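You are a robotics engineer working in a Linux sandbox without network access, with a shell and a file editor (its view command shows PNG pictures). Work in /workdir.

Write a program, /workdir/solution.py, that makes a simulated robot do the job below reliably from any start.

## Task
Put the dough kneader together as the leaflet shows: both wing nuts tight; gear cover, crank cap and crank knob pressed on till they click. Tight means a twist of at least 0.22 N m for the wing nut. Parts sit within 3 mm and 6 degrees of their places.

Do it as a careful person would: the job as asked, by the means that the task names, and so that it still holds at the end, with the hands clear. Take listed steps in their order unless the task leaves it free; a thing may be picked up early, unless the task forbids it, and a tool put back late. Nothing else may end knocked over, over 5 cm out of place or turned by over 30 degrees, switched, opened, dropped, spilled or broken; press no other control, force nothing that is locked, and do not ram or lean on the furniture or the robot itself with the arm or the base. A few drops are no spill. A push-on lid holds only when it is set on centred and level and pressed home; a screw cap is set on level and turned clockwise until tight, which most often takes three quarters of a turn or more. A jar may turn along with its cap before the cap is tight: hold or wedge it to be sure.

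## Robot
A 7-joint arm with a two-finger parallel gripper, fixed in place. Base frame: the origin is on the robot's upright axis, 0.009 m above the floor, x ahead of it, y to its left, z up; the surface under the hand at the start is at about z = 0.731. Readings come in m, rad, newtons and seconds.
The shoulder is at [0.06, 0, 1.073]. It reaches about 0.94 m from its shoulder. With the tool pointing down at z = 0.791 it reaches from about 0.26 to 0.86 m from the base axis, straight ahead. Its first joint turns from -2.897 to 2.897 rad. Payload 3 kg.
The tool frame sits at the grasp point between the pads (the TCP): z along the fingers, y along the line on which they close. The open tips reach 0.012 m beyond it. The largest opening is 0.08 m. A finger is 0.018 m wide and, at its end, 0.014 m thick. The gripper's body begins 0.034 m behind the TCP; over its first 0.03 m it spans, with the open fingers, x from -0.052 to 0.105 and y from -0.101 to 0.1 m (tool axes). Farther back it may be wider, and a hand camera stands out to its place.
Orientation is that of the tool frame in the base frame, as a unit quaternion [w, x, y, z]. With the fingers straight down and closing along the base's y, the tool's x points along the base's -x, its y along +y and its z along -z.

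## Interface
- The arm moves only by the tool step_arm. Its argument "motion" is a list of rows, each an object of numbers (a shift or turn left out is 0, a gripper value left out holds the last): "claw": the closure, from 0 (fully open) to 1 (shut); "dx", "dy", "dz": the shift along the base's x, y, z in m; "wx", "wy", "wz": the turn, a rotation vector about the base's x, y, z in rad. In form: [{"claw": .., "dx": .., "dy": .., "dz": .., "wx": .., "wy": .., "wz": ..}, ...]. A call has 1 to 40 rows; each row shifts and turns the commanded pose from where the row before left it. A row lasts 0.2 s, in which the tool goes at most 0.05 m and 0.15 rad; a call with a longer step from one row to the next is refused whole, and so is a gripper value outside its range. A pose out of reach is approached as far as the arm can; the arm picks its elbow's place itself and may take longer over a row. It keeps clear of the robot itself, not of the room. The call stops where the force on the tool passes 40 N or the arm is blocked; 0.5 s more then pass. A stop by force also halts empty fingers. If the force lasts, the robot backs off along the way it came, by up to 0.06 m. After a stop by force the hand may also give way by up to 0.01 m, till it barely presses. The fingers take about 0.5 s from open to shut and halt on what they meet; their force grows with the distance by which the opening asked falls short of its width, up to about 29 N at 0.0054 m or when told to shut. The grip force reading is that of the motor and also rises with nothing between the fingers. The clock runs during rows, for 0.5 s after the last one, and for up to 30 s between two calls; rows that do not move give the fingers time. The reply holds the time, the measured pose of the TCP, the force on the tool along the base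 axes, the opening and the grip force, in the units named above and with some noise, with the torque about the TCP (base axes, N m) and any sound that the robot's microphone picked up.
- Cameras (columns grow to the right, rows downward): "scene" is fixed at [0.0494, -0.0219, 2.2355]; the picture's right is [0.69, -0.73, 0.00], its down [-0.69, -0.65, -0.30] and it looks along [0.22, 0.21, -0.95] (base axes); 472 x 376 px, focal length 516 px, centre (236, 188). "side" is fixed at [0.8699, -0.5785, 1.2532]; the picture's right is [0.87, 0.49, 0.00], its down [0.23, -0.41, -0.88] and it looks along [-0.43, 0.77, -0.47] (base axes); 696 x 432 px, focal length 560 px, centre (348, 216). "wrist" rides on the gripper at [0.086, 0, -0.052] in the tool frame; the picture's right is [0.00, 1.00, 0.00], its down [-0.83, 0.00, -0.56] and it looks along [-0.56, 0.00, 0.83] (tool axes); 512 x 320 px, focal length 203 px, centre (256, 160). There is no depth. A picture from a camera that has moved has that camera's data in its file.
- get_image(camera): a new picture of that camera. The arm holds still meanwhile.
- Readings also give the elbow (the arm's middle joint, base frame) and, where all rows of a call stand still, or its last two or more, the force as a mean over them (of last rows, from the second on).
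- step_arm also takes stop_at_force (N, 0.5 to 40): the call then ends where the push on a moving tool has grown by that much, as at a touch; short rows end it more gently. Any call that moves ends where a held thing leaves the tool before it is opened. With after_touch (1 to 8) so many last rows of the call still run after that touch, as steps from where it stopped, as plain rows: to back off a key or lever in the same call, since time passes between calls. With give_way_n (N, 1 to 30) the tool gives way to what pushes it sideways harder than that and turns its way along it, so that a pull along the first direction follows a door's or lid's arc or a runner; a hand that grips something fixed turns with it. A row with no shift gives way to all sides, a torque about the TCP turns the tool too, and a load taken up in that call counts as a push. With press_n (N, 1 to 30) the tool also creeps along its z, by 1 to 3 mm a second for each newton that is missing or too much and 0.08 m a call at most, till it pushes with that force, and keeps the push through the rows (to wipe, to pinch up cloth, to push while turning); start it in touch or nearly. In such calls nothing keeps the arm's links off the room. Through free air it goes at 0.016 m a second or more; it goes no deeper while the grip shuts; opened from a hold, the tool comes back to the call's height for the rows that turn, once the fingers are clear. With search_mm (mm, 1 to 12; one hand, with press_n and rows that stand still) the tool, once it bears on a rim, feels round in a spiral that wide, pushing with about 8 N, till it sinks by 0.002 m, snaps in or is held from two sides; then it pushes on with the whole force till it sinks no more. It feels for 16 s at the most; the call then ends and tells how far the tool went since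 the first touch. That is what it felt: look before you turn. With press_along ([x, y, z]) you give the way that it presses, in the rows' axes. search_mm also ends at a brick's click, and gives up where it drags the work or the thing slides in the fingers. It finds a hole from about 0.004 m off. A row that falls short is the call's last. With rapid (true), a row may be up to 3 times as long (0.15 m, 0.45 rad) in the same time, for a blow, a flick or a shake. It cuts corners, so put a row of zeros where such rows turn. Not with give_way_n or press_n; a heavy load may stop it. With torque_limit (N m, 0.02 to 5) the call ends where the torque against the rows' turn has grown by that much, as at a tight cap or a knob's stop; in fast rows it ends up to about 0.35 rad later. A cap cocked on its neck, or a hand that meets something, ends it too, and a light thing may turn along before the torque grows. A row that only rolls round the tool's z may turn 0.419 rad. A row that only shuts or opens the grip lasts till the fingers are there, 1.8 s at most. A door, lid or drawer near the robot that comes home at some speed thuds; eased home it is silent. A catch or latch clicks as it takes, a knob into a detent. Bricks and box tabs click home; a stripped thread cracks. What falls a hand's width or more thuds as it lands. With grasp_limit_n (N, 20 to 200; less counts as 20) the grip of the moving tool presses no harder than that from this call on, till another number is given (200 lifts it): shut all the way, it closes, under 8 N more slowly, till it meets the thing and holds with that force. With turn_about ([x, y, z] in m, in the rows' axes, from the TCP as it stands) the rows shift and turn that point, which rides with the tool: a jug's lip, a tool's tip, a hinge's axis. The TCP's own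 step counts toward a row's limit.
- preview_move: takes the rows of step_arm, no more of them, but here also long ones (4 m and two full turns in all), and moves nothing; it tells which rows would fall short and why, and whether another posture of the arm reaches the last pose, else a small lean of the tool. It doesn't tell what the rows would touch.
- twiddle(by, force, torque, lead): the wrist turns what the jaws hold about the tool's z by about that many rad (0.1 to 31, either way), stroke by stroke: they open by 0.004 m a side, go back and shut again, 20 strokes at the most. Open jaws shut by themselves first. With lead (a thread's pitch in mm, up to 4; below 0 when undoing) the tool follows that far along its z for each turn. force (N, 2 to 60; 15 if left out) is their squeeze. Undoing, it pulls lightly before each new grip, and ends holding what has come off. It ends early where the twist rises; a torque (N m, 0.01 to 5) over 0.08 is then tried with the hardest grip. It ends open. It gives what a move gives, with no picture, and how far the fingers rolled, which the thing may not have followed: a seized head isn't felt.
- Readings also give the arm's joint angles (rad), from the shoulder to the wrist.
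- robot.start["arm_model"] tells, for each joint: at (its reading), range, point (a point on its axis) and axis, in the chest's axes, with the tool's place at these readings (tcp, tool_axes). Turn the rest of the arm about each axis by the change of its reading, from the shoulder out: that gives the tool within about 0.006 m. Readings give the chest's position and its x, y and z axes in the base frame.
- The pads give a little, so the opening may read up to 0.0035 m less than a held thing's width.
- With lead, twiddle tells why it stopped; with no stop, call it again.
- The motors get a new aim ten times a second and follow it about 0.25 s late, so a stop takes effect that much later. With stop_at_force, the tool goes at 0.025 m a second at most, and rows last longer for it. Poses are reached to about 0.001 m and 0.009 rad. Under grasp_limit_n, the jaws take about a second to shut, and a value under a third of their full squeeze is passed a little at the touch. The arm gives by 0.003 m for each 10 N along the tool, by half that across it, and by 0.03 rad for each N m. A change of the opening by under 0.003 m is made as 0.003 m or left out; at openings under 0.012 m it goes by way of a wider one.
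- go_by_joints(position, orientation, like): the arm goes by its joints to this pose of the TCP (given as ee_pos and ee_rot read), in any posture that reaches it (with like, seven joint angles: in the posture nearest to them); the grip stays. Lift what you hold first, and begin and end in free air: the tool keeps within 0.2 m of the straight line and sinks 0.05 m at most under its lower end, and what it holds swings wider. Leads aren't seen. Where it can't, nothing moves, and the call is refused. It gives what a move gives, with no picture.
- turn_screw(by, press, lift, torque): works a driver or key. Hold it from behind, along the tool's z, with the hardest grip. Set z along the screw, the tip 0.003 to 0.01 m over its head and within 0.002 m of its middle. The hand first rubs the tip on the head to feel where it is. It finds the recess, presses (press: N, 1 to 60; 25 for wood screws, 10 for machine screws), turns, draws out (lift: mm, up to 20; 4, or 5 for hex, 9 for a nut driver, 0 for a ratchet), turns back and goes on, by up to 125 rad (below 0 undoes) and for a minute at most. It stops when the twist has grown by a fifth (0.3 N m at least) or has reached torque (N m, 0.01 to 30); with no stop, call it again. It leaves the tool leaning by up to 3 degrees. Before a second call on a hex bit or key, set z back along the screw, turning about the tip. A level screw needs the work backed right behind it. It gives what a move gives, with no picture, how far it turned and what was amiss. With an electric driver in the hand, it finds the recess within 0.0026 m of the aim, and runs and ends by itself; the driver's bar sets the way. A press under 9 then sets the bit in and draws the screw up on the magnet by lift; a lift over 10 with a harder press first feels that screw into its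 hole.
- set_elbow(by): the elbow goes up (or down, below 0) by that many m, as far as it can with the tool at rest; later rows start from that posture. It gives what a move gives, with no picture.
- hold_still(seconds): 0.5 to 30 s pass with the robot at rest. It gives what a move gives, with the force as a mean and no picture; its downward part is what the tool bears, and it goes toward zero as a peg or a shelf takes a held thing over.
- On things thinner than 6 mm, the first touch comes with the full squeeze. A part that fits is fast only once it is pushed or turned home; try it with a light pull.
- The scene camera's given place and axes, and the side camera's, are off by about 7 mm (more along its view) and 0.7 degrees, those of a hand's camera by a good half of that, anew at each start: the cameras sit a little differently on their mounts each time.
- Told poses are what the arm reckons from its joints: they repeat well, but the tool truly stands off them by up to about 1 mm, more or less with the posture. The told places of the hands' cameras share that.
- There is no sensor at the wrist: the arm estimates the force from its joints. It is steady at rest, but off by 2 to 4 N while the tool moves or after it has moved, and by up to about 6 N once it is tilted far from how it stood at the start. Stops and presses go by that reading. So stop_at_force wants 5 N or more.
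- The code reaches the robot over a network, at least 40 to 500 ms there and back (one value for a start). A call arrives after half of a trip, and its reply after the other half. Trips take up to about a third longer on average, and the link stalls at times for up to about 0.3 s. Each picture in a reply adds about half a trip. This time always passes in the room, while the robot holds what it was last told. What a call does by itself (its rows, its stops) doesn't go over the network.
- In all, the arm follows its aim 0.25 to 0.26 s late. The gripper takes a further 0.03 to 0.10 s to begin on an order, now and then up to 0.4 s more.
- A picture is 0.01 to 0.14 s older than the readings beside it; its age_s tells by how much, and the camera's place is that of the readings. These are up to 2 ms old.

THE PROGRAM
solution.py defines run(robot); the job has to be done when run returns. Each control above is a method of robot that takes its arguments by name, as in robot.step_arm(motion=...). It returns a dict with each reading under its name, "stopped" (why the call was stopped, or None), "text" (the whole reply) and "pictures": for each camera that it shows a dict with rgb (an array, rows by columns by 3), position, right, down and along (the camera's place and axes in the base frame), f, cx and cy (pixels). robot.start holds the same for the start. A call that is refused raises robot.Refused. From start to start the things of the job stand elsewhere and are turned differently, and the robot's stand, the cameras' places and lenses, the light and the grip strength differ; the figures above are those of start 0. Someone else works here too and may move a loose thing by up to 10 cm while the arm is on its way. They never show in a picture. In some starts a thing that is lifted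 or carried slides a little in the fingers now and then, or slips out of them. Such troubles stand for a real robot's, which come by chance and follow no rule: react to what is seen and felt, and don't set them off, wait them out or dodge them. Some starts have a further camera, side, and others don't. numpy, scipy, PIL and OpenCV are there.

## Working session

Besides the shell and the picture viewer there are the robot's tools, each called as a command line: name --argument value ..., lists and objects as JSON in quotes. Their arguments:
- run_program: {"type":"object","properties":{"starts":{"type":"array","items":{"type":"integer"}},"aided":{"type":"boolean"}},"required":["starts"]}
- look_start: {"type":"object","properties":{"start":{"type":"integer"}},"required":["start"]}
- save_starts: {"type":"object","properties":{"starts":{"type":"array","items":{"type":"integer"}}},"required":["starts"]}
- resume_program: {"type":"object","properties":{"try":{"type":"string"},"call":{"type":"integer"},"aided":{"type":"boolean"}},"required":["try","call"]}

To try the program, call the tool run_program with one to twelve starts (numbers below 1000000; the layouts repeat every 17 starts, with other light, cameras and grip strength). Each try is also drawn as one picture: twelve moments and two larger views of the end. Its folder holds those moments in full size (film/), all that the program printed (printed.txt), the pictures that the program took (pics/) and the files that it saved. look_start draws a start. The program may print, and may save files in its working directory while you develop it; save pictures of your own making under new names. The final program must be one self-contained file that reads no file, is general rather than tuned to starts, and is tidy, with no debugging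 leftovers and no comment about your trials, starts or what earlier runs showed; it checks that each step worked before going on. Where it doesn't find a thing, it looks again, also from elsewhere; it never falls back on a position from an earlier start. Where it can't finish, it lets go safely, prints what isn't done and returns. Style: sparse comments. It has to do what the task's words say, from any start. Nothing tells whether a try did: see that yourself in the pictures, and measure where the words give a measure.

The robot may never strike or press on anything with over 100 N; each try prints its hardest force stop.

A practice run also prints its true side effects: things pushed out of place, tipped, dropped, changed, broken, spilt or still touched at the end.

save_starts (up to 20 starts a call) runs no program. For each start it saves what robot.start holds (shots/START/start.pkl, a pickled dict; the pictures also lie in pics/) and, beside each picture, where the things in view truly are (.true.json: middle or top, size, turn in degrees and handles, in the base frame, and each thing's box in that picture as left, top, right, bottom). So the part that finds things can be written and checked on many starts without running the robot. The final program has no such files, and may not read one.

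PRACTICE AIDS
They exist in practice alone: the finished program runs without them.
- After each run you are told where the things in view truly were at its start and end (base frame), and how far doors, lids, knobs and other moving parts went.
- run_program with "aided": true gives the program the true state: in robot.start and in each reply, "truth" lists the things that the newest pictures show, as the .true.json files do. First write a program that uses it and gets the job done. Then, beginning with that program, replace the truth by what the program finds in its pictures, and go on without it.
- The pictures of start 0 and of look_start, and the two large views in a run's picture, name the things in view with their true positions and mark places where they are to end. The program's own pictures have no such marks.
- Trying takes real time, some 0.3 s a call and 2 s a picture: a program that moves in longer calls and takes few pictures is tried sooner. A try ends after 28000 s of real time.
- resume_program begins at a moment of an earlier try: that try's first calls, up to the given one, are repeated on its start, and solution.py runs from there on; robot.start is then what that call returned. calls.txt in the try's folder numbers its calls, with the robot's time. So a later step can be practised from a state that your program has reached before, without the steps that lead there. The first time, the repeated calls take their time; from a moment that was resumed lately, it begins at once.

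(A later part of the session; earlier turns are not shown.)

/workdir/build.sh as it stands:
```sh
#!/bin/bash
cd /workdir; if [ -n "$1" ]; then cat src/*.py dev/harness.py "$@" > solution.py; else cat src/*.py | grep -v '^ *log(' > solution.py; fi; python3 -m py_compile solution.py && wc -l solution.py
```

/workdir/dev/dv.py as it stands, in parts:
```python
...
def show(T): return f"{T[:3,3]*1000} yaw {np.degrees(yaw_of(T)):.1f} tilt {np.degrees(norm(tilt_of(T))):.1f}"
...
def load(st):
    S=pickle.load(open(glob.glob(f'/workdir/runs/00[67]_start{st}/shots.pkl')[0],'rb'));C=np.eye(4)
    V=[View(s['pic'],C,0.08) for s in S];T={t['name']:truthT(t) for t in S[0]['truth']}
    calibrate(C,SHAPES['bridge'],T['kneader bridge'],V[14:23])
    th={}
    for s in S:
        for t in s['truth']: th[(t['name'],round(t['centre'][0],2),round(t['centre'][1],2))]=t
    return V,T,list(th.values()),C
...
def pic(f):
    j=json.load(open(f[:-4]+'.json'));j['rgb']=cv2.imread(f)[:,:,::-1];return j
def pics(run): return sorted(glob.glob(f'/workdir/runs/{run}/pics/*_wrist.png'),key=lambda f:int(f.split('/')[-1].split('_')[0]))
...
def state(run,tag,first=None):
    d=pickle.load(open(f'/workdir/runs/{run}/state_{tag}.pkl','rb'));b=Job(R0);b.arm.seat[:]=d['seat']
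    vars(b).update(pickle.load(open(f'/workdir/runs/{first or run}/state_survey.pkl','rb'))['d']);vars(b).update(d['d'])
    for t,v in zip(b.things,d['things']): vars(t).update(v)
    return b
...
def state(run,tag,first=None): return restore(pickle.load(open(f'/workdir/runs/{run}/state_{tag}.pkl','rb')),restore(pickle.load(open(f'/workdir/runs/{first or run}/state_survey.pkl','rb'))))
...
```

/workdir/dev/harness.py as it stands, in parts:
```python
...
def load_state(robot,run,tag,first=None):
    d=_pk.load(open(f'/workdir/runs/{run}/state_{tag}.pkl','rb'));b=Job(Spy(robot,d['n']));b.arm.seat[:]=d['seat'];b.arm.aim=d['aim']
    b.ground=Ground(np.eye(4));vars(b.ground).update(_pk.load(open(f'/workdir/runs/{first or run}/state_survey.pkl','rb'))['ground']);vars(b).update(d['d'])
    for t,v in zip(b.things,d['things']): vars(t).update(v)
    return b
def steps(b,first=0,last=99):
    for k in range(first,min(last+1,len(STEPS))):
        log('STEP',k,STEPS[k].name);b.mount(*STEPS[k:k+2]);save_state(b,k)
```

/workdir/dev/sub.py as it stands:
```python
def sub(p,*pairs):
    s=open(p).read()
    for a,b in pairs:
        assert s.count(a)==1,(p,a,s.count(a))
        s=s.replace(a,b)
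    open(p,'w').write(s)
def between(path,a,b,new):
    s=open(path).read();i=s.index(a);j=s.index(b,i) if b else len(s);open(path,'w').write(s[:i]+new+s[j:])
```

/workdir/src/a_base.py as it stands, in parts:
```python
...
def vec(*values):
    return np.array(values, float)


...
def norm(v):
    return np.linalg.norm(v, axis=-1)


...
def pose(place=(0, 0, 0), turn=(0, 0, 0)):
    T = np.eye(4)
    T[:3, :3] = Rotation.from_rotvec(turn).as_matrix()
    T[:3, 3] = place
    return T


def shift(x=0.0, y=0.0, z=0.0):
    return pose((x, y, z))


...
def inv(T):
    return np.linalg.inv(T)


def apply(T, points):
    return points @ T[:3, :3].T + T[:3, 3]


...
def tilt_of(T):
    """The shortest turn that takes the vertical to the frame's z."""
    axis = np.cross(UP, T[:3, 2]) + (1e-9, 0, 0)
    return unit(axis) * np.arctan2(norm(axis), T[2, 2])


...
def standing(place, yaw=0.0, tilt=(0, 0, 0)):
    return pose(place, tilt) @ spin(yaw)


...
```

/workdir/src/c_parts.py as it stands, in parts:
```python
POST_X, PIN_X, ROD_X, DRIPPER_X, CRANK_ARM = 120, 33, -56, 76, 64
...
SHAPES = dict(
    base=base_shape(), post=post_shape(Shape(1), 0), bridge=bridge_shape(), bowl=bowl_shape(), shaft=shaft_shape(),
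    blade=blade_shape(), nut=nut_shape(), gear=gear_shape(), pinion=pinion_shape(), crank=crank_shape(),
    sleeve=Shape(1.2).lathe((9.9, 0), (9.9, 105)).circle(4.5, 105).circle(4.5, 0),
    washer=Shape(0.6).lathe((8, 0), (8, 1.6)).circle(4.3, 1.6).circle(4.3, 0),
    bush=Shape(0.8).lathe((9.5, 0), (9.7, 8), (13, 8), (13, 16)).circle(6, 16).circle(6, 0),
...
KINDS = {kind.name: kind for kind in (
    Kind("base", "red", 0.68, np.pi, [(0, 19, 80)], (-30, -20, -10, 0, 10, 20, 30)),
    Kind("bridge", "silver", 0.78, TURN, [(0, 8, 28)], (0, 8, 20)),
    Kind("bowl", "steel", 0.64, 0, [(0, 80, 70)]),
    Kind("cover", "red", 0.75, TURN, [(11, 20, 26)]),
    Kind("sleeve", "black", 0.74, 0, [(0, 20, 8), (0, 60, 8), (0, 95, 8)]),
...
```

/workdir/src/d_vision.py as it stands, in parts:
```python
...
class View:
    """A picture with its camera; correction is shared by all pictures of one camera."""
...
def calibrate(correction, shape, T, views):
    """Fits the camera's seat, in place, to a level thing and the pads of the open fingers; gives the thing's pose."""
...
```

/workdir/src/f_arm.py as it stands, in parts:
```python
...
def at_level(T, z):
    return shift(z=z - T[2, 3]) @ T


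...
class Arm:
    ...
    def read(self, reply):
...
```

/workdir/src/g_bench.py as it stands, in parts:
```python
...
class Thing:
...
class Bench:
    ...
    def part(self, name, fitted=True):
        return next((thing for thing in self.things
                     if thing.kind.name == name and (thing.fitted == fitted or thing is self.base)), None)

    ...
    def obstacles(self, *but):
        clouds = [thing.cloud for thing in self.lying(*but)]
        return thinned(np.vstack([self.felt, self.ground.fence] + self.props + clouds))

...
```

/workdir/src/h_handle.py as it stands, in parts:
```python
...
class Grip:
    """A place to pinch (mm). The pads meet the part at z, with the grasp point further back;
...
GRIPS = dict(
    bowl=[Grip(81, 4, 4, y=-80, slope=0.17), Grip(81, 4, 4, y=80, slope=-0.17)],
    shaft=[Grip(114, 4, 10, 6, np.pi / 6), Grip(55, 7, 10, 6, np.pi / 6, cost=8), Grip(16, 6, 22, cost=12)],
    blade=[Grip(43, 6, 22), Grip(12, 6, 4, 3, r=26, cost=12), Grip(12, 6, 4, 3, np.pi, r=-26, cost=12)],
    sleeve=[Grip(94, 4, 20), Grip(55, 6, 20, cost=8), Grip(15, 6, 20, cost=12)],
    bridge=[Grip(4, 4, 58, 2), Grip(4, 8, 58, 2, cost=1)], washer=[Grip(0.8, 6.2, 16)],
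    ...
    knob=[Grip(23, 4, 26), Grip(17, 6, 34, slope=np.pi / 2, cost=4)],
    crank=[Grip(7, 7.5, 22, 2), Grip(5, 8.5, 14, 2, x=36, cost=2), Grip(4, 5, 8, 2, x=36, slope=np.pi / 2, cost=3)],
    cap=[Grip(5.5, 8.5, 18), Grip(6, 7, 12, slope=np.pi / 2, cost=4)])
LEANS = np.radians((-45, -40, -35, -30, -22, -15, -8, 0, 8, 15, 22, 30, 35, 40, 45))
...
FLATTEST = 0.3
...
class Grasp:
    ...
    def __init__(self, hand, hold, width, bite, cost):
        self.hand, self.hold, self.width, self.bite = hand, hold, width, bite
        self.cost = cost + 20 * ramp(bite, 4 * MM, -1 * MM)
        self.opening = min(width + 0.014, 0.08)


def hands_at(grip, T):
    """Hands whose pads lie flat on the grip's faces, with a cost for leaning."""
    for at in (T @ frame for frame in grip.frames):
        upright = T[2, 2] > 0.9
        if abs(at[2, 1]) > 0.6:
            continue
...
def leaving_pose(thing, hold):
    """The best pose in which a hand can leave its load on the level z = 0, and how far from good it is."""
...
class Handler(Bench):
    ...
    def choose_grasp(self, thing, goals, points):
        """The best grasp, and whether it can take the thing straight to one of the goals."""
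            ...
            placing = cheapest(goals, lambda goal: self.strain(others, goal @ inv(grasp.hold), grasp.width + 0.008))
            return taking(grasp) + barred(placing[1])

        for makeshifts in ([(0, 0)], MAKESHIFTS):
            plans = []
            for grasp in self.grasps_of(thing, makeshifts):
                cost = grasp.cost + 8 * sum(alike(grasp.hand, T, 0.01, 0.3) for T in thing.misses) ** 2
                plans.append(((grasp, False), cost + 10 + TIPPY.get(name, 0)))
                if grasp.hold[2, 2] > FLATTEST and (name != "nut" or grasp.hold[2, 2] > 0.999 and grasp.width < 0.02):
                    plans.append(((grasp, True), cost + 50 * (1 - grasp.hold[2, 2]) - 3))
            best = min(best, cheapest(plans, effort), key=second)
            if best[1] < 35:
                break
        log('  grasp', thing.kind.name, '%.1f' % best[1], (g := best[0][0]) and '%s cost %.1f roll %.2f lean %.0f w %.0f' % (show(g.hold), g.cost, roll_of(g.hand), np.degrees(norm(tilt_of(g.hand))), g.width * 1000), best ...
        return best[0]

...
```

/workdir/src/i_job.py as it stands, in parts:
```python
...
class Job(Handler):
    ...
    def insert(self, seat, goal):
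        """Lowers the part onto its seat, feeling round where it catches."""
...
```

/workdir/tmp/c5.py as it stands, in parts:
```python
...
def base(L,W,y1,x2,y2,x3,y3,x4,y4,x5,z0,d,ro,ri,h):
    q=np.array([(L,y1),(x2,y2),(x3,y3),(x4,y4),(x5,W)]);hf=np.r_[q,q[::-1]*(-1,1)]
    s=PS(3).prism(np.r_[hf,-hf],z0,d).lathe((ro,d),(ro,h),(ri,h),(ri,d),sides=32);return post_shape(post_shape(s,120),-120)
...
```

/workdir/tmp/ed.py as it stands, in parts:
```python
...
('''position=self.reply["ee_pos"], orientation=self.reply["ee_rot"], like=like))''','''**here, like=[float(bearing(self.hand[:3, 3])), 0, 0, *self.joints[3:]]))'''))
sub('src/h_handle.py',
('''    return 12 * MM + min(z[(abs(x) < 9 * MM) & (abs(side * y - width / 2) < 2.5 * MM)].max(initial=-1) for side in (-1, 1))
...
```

View /workdir/tmp/w.png

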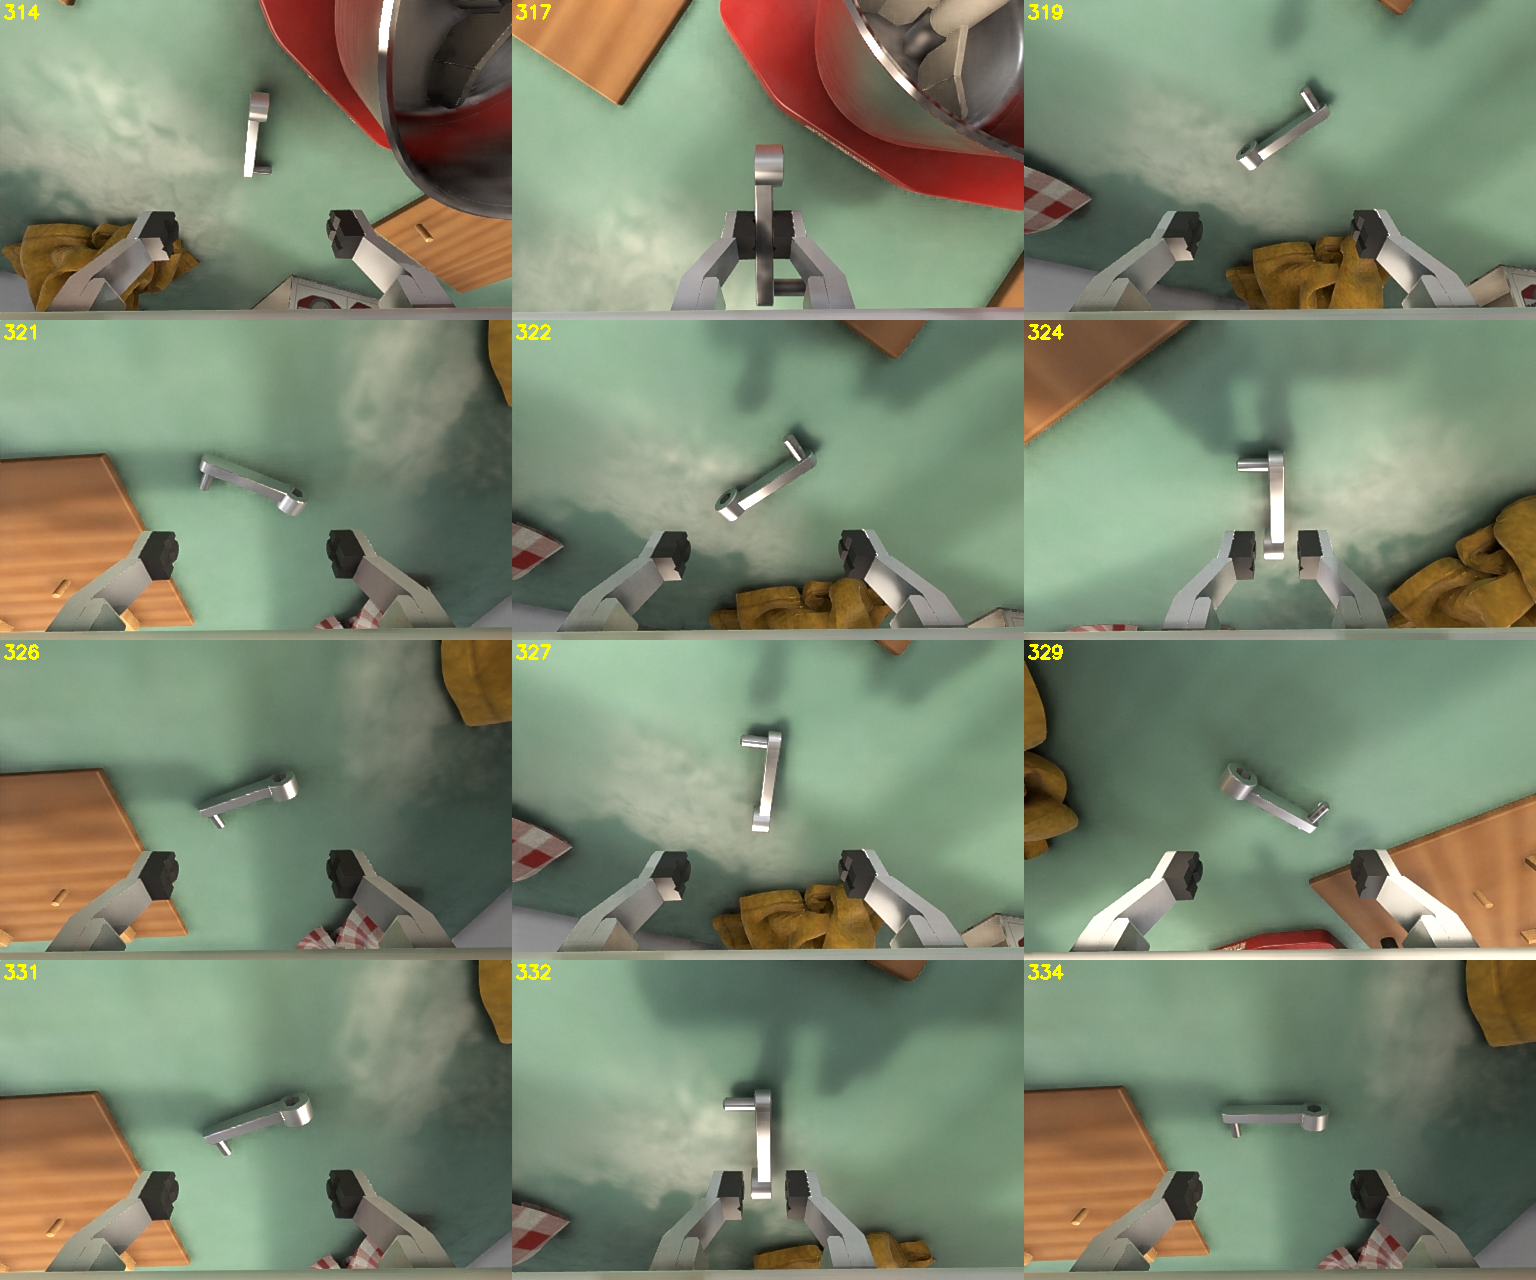

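```bash
cd /workdir && grep -n -A6 "def crank" src/c_parts.py; grep -n "CRANK_ARM" src/c_parts.py | head -3; cat > tmp/rests.py <<'E'
exec(open('/workdir/dev/dv.py').read())
log=lambda *a:0
b=state('063_start168',15)
for name in sys.argv[1:] or [k for k in GRIPS if k not in('bowl',)]:
    kind=KINDS[name]
    for rest in kind.rests[1:]:
        out=[]
        for yaw in (0.3,1.9,3.4,5.0):
            t=Thing(kind);t.fallen=True
            t.T=standing(vec(.6,-.33,b.table)+(0.06,0.06,0),yaw)@pose(-apply(rest,kind.middle)*(1,1,0))@rest
            g,d=b.choose_grasp(t,[],b.obstacles())
            if g:
                T,c=leaving_pose(t,g.hold)
                out.append('w%.0f->%.0f d%.0f'%(g.width*1000,np.degrees(norm(tilt_of(T))),apply(T,kind.shape.cloud)[:,2].min()*1000))
            else: out.append('none')
        print(name,'%.0f'%np.degrees(norm(tilt_of(rest))),'tip %.0f'%np.degrees(kind.tipping),out,flush=True)
E
timeout 560 python3 tmp/rests.py
```

```text
70:def crank_shape():
71-    shape = Shape(0.9).lathe((11, 0), (11, 13)).socket(13).socket(0).prism(rectangle(8, CRANK_ARM, 7), 0, 8)
72-    return shape.lathe((7.5, 0), (7.5, 8), (4, 8), (4, 26), (3, 27), x=CRANK_ARM)
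73-
74-
75-SHAPES = dict(
76-    base=base_shape(), post=post_shape(Shape(1), 0), bridge=bridge_shape(), bowl=bowl_shape(), shaft=shaft_shape(),
1:POST_X, PIN_X, ROD_X, DRIPPER_X, CRANK_ARM = 120, 33, -56, 76, 64
71:    shape = Shape(0.9).lathe((11, 0), (11, 13)).socket(13).socket(0).prism(rectangle(8, CRANK_ARM, 7), 0, 8)
72:    return shape.lathe((7.5, 0), (7.5, 8), (4, 8), (4, 26), (3, 27), x=CRANK_ARM)
shaft 93 tip 12 ['w22->13 d6', 'w22->13 d10', 'w22->21 d4', 'w22->13 d6']
blade 146 tip 62 ['w4->90 d0', 'w4->90 d-0', 'w4->90 d-0', 'w4->89 d-0']
blade 123 tip 62 ['w4->90 d0', 'w22->21 d10', 'w22->21 d10', 'w4->90 d0']
blade 148 tip 62 ['w4->90 d-0', 'w4->90 d-0', 'w4->90 d-0', 'w4->90 d-0']
blade 90 tip 62 ['w22->0 d0', 'w22->0 d0', 'w22->0 d0', 'w22->3 d0']
blade 180 tip 62 ['w4->90 d0', 'w4->90 d-0', 'w4->91 d-0', 'w4->90 d0']
sleeve 90 tip 11 ['w20->0 d0', 'w20->0 d0', 'w20->0 d0', 'w20->10 d0']
bridge 173 tip 73 ['w58->71 d0', 'w58->61 d-0', 'w58->61 d0', 'w58->71 d0']
bridge 140 tip 73 ['none', 'none', 'none', 'none']
bridge 140 tip 73 ['none', 'none', 'none', 'none']
bridge 160 tip 73 ['w58->74 d0', 'w58->82 d0', 'w58->67 d0', 'w58->74 d0']
bridge 160 tip 73 ['w58->64 d0', 'w58->82 d0', 'w58->82 d0', 'w58->64 d-0']
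bush 67 tip 47 ['w26->0 d4', 'w26->0 d0', 'w26->0 d0', 'w26->4 d6']
bush 90 tip 47 ['w26->11 d9', 'w26->6 d6', 'w26->13 d5', 'w26->18 d8']
bush 180 tip 47 ['w26->98 d6', 'w26->98 d6', 'w26->98 d6', 'w26->98 d6']
nut 127 tip 46 ['w36->31 d23', 'w36->92 d5', 'w36->92 d1', 'w36->92 d1']
nut 127 tip 46 ['w36->92 d1', 'w36->92 d1', 'w36->31 d23', 'w36->92 d5']
nut 111 tip 46 ['w36->31 d24', 'w15->90 d-0', 'w36->21 d16', 'w36->91 d1']
nut 111 tip 46 ['w36->21 d16', 'w36->91 d1', 'w36->31 d24', 'w36->31 d24']
nut 92 tip 46 ['w36->26 d18', 'w36->20 d10', 'w36->26 d23', 'w36->26 d18']
nut 92 tip 46 ['w36->26 d18', 'w36->23 d17', 'w36->26 d18', 'w36->12 d3']
nut 180 tip 46 ['w16->98 d1', 'w16->93 d5', 'w16->103 d1', 'w16->93 d5']
gear 90 tip 78 ['w48->14 d9', 'w48->6 d5', 'w48->11 d4', 'w48->14 d9']
gear 180 tip 78 ['w48->90 d3', 'w48->90 d3', 'w48->90 d3', 'w48->90 d3']
pinion 102 tip 17 ['w15->8 d8', 'w15->3 d7', 'w15->16 d9', 'w15->22 d8']
pinion 180 tip 17 ['w15->103 d-0', 'w15->103 d0', 'w15->103 d0', 'w15->103 d0']
cover 90 tip 63 ['w32->38 d9', 'w32->33 d22', 'w32->33 d22', 'w32->38 d9']
cover 90 tip 63 ['w58->5 d2', 'w58->5 d3', 'w58->5 d3', 'w58->0 d0']
cover 180 tip 63 ['w58->93 d0', 'w58->89 d0', 'w58->93 d-0', 'w58->89 d-0']
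cover 90 tip 63 ['w58->5 d3', 'w58->0 d0', 'w58->5 d3', 'w58->5 d3']
cover 90 tip 63 ['w32->38 d9', 'w32->33 d22', 'w32->33 d22', 'w32->38 d9']
dripper 89 tip 8 ['w35->52 d-0', 'w35->52 d0', 'w35->52 d0', 'w35->52 d0']
dripper 52 tip 8 ['w35->52 d-0', 'w35->52 d0', 'w35->52 d0', 'w35->52 d-0']
dripper 180 tip 8 ['w35->96 d5', 'w35->96 d5', 'w35->96 d5', 'w35->96 d5']
rod 86 tip 5 ['w18->86 d0', 'w18->86 d0', 'w18->86 d0', 'w18->86 d0']
knob 80 tip 27 ['w26->0 d4', 'w26->0 d4', 'w26->3 d0', 'w26->9 d8']
knob 180 tip 27 ['w26->96 d12', 'w26->96 d12', 'w26->96 d12', 'w26->96 d12']
crank 101 tip 48 ['w8->101 d0', 'w8->101 d-0', 'w8->101 d0', 'w8->101 d-0']
crank 101 tip 48 ['w8->101 d0', 'w8->101 d-0', 'w8->101 d0', 'w8->101 d0']
crank 167 tip 48 ['w14->101 d-0', 'w14->101 d0', 'w14->100 d1', 'w14->101 d-0']
crank 162 tip 48 ['w14->101 d0', 'w14->101 d0', 'w14->102 d0', 'w14->102 d-0']
cap 90 tip 54 ['w18->16 d8', 'w18->11 d5', 'w18->16 d6', 'w18->21 d11']
cap 130 tip 54 ['w18->90 d1', 'w18->31 d27', 'w18->91 d0', 'w18->90 d1']
cap 180 tip 54 ['w18->101 d6', 'w18->101 d6', 'w18->101 d6', 'w18->101 d6']
```

```bash
cd /workdir && python3 - <<'E'
import sys;sys.path.insert(0,'dev')
from sub import sub
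sub('src/h_handle.py',
("Grip(4, 5, 8, 2, x=36, slope=np.pi / 2, cost=3)],\n",
 "Grip(4, 5, 8, 2, x=36, slope=np.pi / 2, cost=20),\n           Grip(21, 7, 8, 2, np.pi / 2, x=CRANK_ARM, cost=6)],\n"),
('''                if grasp.hold[2, 2] > FLATTEST and (name != "nut" or grasp.hold[2, 2] > 0.999 and grasp.width < 0.02):
''','''                if grasp.can_seat(name):
'''),
('''        self.opening = min(width + 0.014, 0.08)
''','''        self.opening = min(width + 0.014, 0.08)

    def can_seat(self, name):
        """A nut is turned about the hand's own axis, and a crank would twist if pushed by its pin."""
        if name == "nut":
            return self.hold[2, 2] > 0.999 and self.width < 0.02
        return self.hold[2, 2] > FLATTEST and (name != "crank" or self.width > 0.01)
'''))
E
sed -i 's/^log=lambda.*$/log=print if len(sys.argv)>1 else lambda *a:0/' tmp/rests.py; timeout 300 python3 tmp/rests.py crank
```

```text
  grasp crank 35.1 [ 20.39 -63.71 -10.04] yaw 90.0 tilt 93.0 cost 14.5 roll -0.97 lean 9 w 8 False
  grasp crank 63.6 [ 20.22 -63.64  -2.81] yaw 90.0 tilt 116.0 cost 21.5 roll 0.63 lean 15 w 8 False
  grasp crank 35.1 [ 20.39 -63.71 -10.04] yaw 90.0 tilt 93.0 cost 14.5 roll 2.22 lean 9 w 8 False
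  grasp crank 54.0 [-20.61  63.8   -5.9 ] yaw -90.0 tilt 101.0 cost 11.9 roll 0.65 lean 4 w 8 False
crank 101 tip 48 ['w8->22 d13', 'w8->102 d-0', 'w8->22 d13', 'w8->101 d0']
  grasp crank 35.3 [ 20.39  63.71 -10.04] yaw -90.0 tilt 93.0 cost 14.5 roll 2.35 lean 9 w 8 False
  grasp crank 54.0 [-20.61 -63.8   -5.9 ] yaw 90.0 tilt 101.0 cost 11.9 roll 0.78 lean 4 w 8 False
  grasp crank 63.8 [20.22 63.64 -2.81] yaw -90.0 tilt 116.0 cost 21.5 roll -0.78 lean 15 w 8 False
  grasp crank 34.9 [ 20.39  63.71 -10.04] yaw -90.0 tilt 93.0 cost 14.5 roll 0.84 lean 9 w 8 False
crank 101 tip 48 ['w8->22 d13', 'w8->101 d0', 'w8->102 d0', 'w8->22 d13']
  grasp crank 44.6 [ 35.69  -0.   -15.36] yaw 0.0 tilt 161.2 cost 2.3 roll 1.89 lean 11 w 14 False
  grasp crank 44.4 [-32.97   0.   -23.79] yaw 180.0 tilt 147.2 cost 2.3 roll 0.32 lean 23 w 14 False
  grasp crank 44.7 [-34.34   0.     3.4 ] yaw -180.0 tilt 168.8 cost 2.3 roll 1.87 lean 23 w 14 False
  grasp crank 44.4 [ 35.69   0.   -15.36] yaw 0.0 tilt 161.2 cost 2.3 roll 0.30 lean 11 w 14 False
crank 167 tip 48 ['w14->101 d-0', 'w14->101 d0', 'w14->100 d1', 'w14->101 d-0']
  grasp crank 45.7 [36.32  0.   -9.93] yaw 0.0 tilt 169.8 cost 3.3 roll -1.22 lean 15 w 14 False
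  grasp crank 45.9 [36.32  0.   -9.93] yaw 0.0 tilt 169.8 cost 3.3 roll 0.38 lean 15 w 14 False
  grasp crank 45.7 [ 35.77   0.   -14.97] yaw 0.0 tilt 161.8 cost 3.3 roll 1.91 lean 17 w 14 False
  grasp crank 45.6 [-33.14   0.   -23.43] yaw 180.0 tilt 147.8 cost 3.3 roll 0.39 lean 26 w 14 False
crank 162 tip 48 ['w14->101 d0', 'w14->101 d0', 'w14->102 d0', 'w14->102 d-0']
```

```bash
cd /workdir && for p in "24, 8" "26, 8" "27, 6"; do sed -i -E "s/Grip\([0-9]+, [0-9]+, 8, 2, np.pi \/ 2, x=CRANK_ARM/Grip($p, 8, 2, np.pi \/ 2, x=CRANK_ARM/" src/h_handle.py; echo "== $p"; sed -i "s/out.append('w%.0f->%.0f d%.0f'%(g.width\*1000,/out.append('w%.0f b%.1f->%.0f d%.0f'%(g.width*1000,g.bite*1000,/" tmp/rests.py; timeout 150 python3 tmp/rests.py crank | head -5; done
```

```text
== 24, 8
  grasp crank 32.1 [ 17.11 -63.73 -16.17] yaw 90.0 tilt 79.0 cost 15.6 roll -0.97 lean 22 w 8 False
  grasp crank 44.1 [ 18.54 -63.79  -9.78] yaw 90.0 tilt 93.0 cost 17.2 roll 0.65 lean 9 w 8 False
  grasp crank 30.2 [ 15.6  -63.71 -19.44] yaw 90.0 tilt 71.0 cost 15.7 roll 2.24 lean 30 w 8 False
  grasp crank 38.1 [-15.6   63.71 -19.44] yaw -90.0 tilt 71.0 cost 15.7 roll 0.67 lean 30 w 8 False
crank 101 tip 48 ['w8 b3.6->14 d9', 'w8 b4.5->22 d15', 'w8 b3.7->9 d6', 'w8 b3.7->26 d11']
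== 26, 8
  grasp crank 35.0 [ 19.93 -63.73 -13.57] yaw 90.0 tilt 86.0 cost 17.6 roll -0.97 lean 15 w 8 False
  grasp crank 69.3 [35.91  3.47 -5.2 ] yaw -176.0 tilt 90.0 cost 26.2 roll -0.89 lean 11 w 8 False
  grasp crank 34.3 [ 18.93 -63.71 -16.9 ] yaw 90.0 tilt 79.0 cost 19.3 roll 2.23 lean 22 w 8 False
  grasp crank 42.2 [-17.3   63.69 -20.42] yaw -90.0 tilt 71.0 cost 20.4 roll 0.67 lean 30 w 8 False
crank 101 tip 48 ['w8 b3.1->18 d10', 'w8 b11.7->101 d-0', 'w8 b2.8->14 d7', 'w8 b2.7->26 d9']
== 27, 6
  grasp crank 39.6 [ 20.38 -63.59 -13.68] yaw 90.0 tilt 86.0 cost 22.3 roll -0.97 lean 15 w 8 False
  grasp crank 69.3 [35.91  3.47 -5.2 ] yaw -176.0 tilt 90.0 cost 26.2 roll -0.89 lean 11 w 8 False
  grasp crank 38.7 [ 19.15 -63.57 -16.98] yaw 90.0 tilt 79.0 cost 23.7 roll 2.23 lean 22 w 8 False
  grasp crank 51.7 [-19.15  63.57 -16.98] yaw -90.0 tilt 79.0 cost 23.7 roll 0.66 lean 22 w 8 False
crank 101 tip 48 ['w8 b3.0->18 d9', 'w8 b11.7->101 d-0', 'w8 b2.8->14 d6', 'w8 b2.8->31 d11']Traceback (most recent call last):
  File "/workdir/tmp/rests.py", line 16, in <module>
    print(name,'%.0f'%np.degrees(norm(tilt_of(rest))),'tip %.0f'%np.degrees(kind.tipping),out,flush=True)
    ~~~~~^^^^^^^^^^^^^^^^^^^^^^^^^^^^^^^^^^^^^^^^^^^^^^^^^^^^^^^^^^^^^^^^^^^^^^^^^^^^^^^^^^^^^^^^^^^^^^^^
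BrokenPipeError: [Errno 32] Broken pipe
Exception ignored on flushing sys.stdout:
BrokenPipeError: [Errno 32] Broken pipe
Traceback (most recent call last):
  File "/workdir/tmp/rests.py", line 16, in <module>
    print(name,'%.0f'%np.degrees(norm(tilt_of(rest))),'tip %.0f'%np.degrees(kind.tipping),out,flush=True)
    ~~~~~^^^^^^^^^^^^^^^^^^^^^^^^^^^^^^^^^^^^^^^^^^^^^^^^^^^^^^^^^^^^^^^^^^^^^^^^^^^^^^^^^^^^^^^^^^^^^^^^
BrokenPipeError: [Errno 32] Broken pipe
Exception ignored on flushing sys.stdout:
BrokenPipeError: [Errno 32] Broken pipe
Traceback (most recent call last):
  File "/workdir/tmp/rests.py", line 16, in <module>
    print(name,'%.0f'%np.degrees(norm(tilt_of(rest))),'tip %.0f'%np.degrees(kind.tipping),out,flush=True)
    ~~~~~^^^^^^^^^^^^^^^^^^^^^^^^^^^^^^^^^^^^^^^^^^^^^^^^^^^^^^^^^^^^^^^^^^^^^^^^^^^^^^^^^^^^^^^^^^^^^^^^
BrokenPipeError: [Errno 32] Broken pipe
Exception ignored on flushing sys.stdout:
BrokenPipeError: [Errno 32] Broken pipe
```

```bash
cd /workdir && sed -i -E "s/Grip\([0-9]+, [0-9]+, 8, 2, np.pi \/ 2, x=CRANK_ARM/Grip(24, 8, 8, 2, np.pi \/ 2, x=CRANK_ARM/" src/h_handle.py && cat > tmp/mk185.py <<'E'
exec(open('/workdir/dev/dv.py').read())
b=state('063_start168',15)
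C=np.eye(4);V=[View(pic(f),C,0.08) for f in pics('066_start185')[2:20]]
T=calibrate(C,SHAPES['base'],shift(z=-.003)@b.base.T,V)
print(show(T),show(b.base.T),show(C))
pickle.dump((C,T),open('/workdir/tmp/c185.pkl','wb'))
E
python3 tmp/mk185.py; cat > tmp/res.py <<'E'
def run(robot):
    try:
        b=load_state(robot,'063_start168',15)
        C,T=_pk.load(open('/workdir/tmp/c185.pkl','rb'));b.arm.seat[:]=C;b.arm.aim=b.arm.hand
        D=T@inv(b.base.T)
        for t in b.things: t.T=D@t.T
        b.table=T[2,3];b.ground.frame=D@b.ground.frame;b.ground.grid=apply(D,b.ground.grid).astype(np.float32)
        c=b.part('crank',False);c.fallen=True;c.T=at_level(standing(b.arm.hand[:3,3]),b.table);c.merit=0;c.leads=[]
        steps(b,16,16)
    except Exception:
        import traceback;log('FAILED',traceback.format_exc())
E
./build.sh tmp/res.py
```

```text
[486.41 -56.6  747.31] yaw -93.2 tilt 0.0 [484.85 -56.07 749.92] yaw -93.3 tilt 0.0 [ 0.05  3.73 -5.02] yaw 0.5 tilt 0.2
2202 solution.py
```

resume_program --try "066_start185" --call 994

```text
start 185: the program ran to its end; ended at 2220 s after 70 calls; force stops 0; side effects: none; picture: runs/067_start185/film.png
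truly, at the start (base frame, m): kneader base middle [0.486, -0.056, 0.818], turned -93.0 degrees; kneader bowl middle [0.582, 0.389, 0.799], turned 120.0 degrees; drive shaft middle [0.482, 0.149, 0.82], turned -93.0 degrees; dough blade middle [0.391, 0.31, 0.78], turned -93.0 degrees; pillar sleeve middle [0.612, 0.142, 0.807], turned -93.0 degrees; pillar sleeve middle [0.547, 0.146, 0.807], turned -93.0 degrees; kneader bridge middle [0.454, -0.445, 0.781], turned -3.0 degrees; post washer middle [0.334, -0.253, 0.764], turned -93.0 degrees; post washer middle [0.331, -0.308, 0.764], turned -93.0 degrees; brass bush middle [0.448, -0.375, 0.763], turned -93.0 degrees; large gear middle [0.697, -0.375, 0.756], turned 111.0 degrees; steel pinion middle [0.512, -0.252, 0.783], turned 83.0 degrees; kneader crank middle [0.345, 0.0, 0.76], turned 26.0 degrees; breaker rod middle [0.376, 0.22, 0.795], turned -93.0 degrees; water dripper middle [0.315, 0.116, 0.769], turned 106.0 degrees; wing nut middle [0.319, -0.073, 0.756], turned 158.0 degrees
truly, at the end (base frame, m): kneader base middle [0.486, -0.056, 0.818], turned -93.0 degrees; kneader bowl middle [0.486, -0.056, 0.812], turned 162.0 degrees; drive shaft middle [0.487, -0.057, 0.842], turned -153.0 degrees; dough blade middle [0.481, -0.065, 0.806], turned -94.0 degrees; pillar sleeve middle [0.493, 0.063, 0.819], turned -90.0 degrees; pillar sleeve middle [0.479, -0.177, 0.819], turned -73.0 degrees; kneader bridge middle [0.486, -0.057, 0.886], turned -93.0 degrees; post washer middle [0.493, 0.063, 0.88], turned -174.0 degrees; post washer middle [0.479, -0.176, 0.88], turned -175.0 degrees; brass bush middle [0.487, -0.057, 0.88], turned -91.0 degrees; large gear middle [0.487, -0.057, 0.897], turned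 86.0 degrees; steel pinion middle [0.485, -0.09, 0.908], turned 87.0 degrees; kneader crank middle [0.483, -0.122, 0.927], turned -93.0 degrees; breaker rod middle [0.49, -0.001, 0.855], turned -80.0 degrees; water dripper middle [0.483, -0.134, 0.886], turned -40.0 degrees; wing nut middle [0.479, -0.176, 0.89], turned -92.0 degrees
```

```bash
cd /workdir; cut -c1-150 runs/067_start185/log.txt | grep -v "review\|keyed" | head -32
```

```text
STEP 16 crank
  searched crank [('[ 43.92 130.24  14.45] yaw 129.5 tilt [ 58.6 -82.2]', '0.86'), ('[ 43.93 130.24  14.4 ] yaw 129.5 tilt [ 58.7 -82.2]', '0.86'), ('
  closeup crank [0.13 3.37 1.79] yaw -0.4 tilt [10.2  0.7] 0.88
  rescan crank [ 43.08 129.5   10.8 ] yaw 127.6 tilt [ 51.  -75.2] 0.88 [0.88 0.49 0.88 0.61 0.55 0.55]
  grasp crank 47.7 [ 23.69 -63.86  -3.69] yaw 90.0 tilt [   0.  -105.9] cost 15.8 roll -0.95 lean 15 w 8 False
   tight [-7.22 -1.69 26.93] yaw 0.0 tilt [0. 0.]
  in place crank [-0.23  0.32 -0.  ] yaw -0.1 tilt [0. 0.] 1.14
  closed 7.0 0.0065 [ 1.5 -1.4  0.8] [ 0.21 -0.31  0.21] yaw 0.0 tilt [0.2 0.1]
   track [ 0.  -0.1  0.2] yaw -0.1 tilt [-0.3 -0.1] [0.82 0.82 0.82 0.29 0.82 0.82] 0.0065
  spot [-72.   252.6   15.96] yaw -90.9 tilt [-3.9 34.2] 10.0 hand lean 72
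   tight [-28.42   2.27   9.35] yaw 0.0 tilt [ 0. -0.]
  closeup crank [ 4.2  -3.96 -7.76] yaw 4.0 tilt [ 0.5 -2.7] 0.23
  rescan crank [-73.64 249.01   0.35] yaw -99.1 tilt [ 0. -0.] 0.89 [0.23 0.89 0.42 0.41 0.58 0.6 ]
  grasp crank -1.3 [  0.   -0.  -14.5] yaw -180.0 tilt [0. 0.] cost 0.0 roll -0.22 lean 0 w 22 True
  in place crank [-0.03 -0.19  0.03] yaw 0.1 tilt [0. 0.] 1.17
  closed 10.0 0.0212 [ 1.5 -1.5  4.3] [ 0.2  -0.21  0.14] yaw 0.1 tilt [ 0.1 -0.2]
   track [ 0.   -0.06  0.57] yaw -0.6 tilt [-0.1 -1.2] [0.71 0.71 0.71 0.6  0.71 0.71] 0.0212
   track [-0.16  0.08  0.46] yaw -0.4 tilt [-0.  -0.9] [0.68 0.68 0.68 0.6  0.69 0.69] 0.0212
  in place bridge [ 0.22 -0.18  0.04] yaw -0.1 tilt [ 0. -0.] 1.12
   track [-0.14  0.05  0.38] yaw -0.4 tilt [-0.  -0.9] [0.7  0.7  0.71 0.61 0.71 0.71] 0.0212
  settled [-0.05  0.22 23.34] yaw -0.1 tilt [-0.4 -0.1] [0. 0. 0.]
  lower 0 [-0.53 -0.02 -0.27] yaw 0.5 tilt [-0.1  0.3] [ 2.2 -1.2  2.9] stopped in row 15: the force on the tool
   track [-0.21  0.05  0.38] yaw -0.4 tilt [ 0.1 -1.3] [0.68 0.69 0.69 0.64 0.69 0.69] 0.0212
  press 8 [-0.6   0.04 -0.37] yaw 1.9 tilt [-0.3  0.8] [ 0.8 -1.3  7.3] 
  PLACED crank [-0.23 -0.56 -0.45] 4.949225089747407 0.9457567906316251
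== state 16 call 950 pic 23 t 2219.4 cpu 62 MB 134 07:34:33
```

```bash
cd /workdir && mkdir -p bak/src_068 && cp src/*.py bak/src_068/ && ./build.sh && python3 dev/lint.py && awk 'length>120' solution.py | head -3; cp solution.py bak/solution_068.py; diff bak/solution_065.py solution.py; grep -n "open(\|pickle\|log(" solution.py | grep -v "np.log"
```

```text
2118 solution.py
unused def run
unused in _between {'self'}
never read {'_'}
undefined set()
1422c1422,1423
<     crank=[Grip(7, 7.5, 22, 2), Grip(5, 8.5, 14, 2, x=36, cost=2), Grip(4, 5, 8, 2, x=36, slope=np.pi / 2, cost=3)],
---
>     crank=[Grip(7, 7.5, 22, 2), Grip(5, 8.5, 14, 2, x=36, cost=2), Grip(4, 5, 8, 2, x=36, slope=np.pi / 2, cost=20),
>            Grip(24, 8, 8, 2, np.pi / 2, x=CRANK_ARM, cost=6)],
1444a1446,1451
>     def can_seat(self, name):
>         """A nut is turned about the hand's own axis, and a crank would twist if pushed by its pin."""
>         if name == "nut":
>             return self.hold[2, 2] > 0.999 and self.width < 0.02
>         return self.hold[2, 2] > FLATTEST and (name != "crank" or self.width > 0.01)
> 
1566c1573
<                 if grasp.hold[2, 2] > FLATTEST and (name != "nut" or grasp.hold[2, 2] > 0.999 and grasp.width < 0.02):
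---
>                 if grasp.can_seat(name):
```

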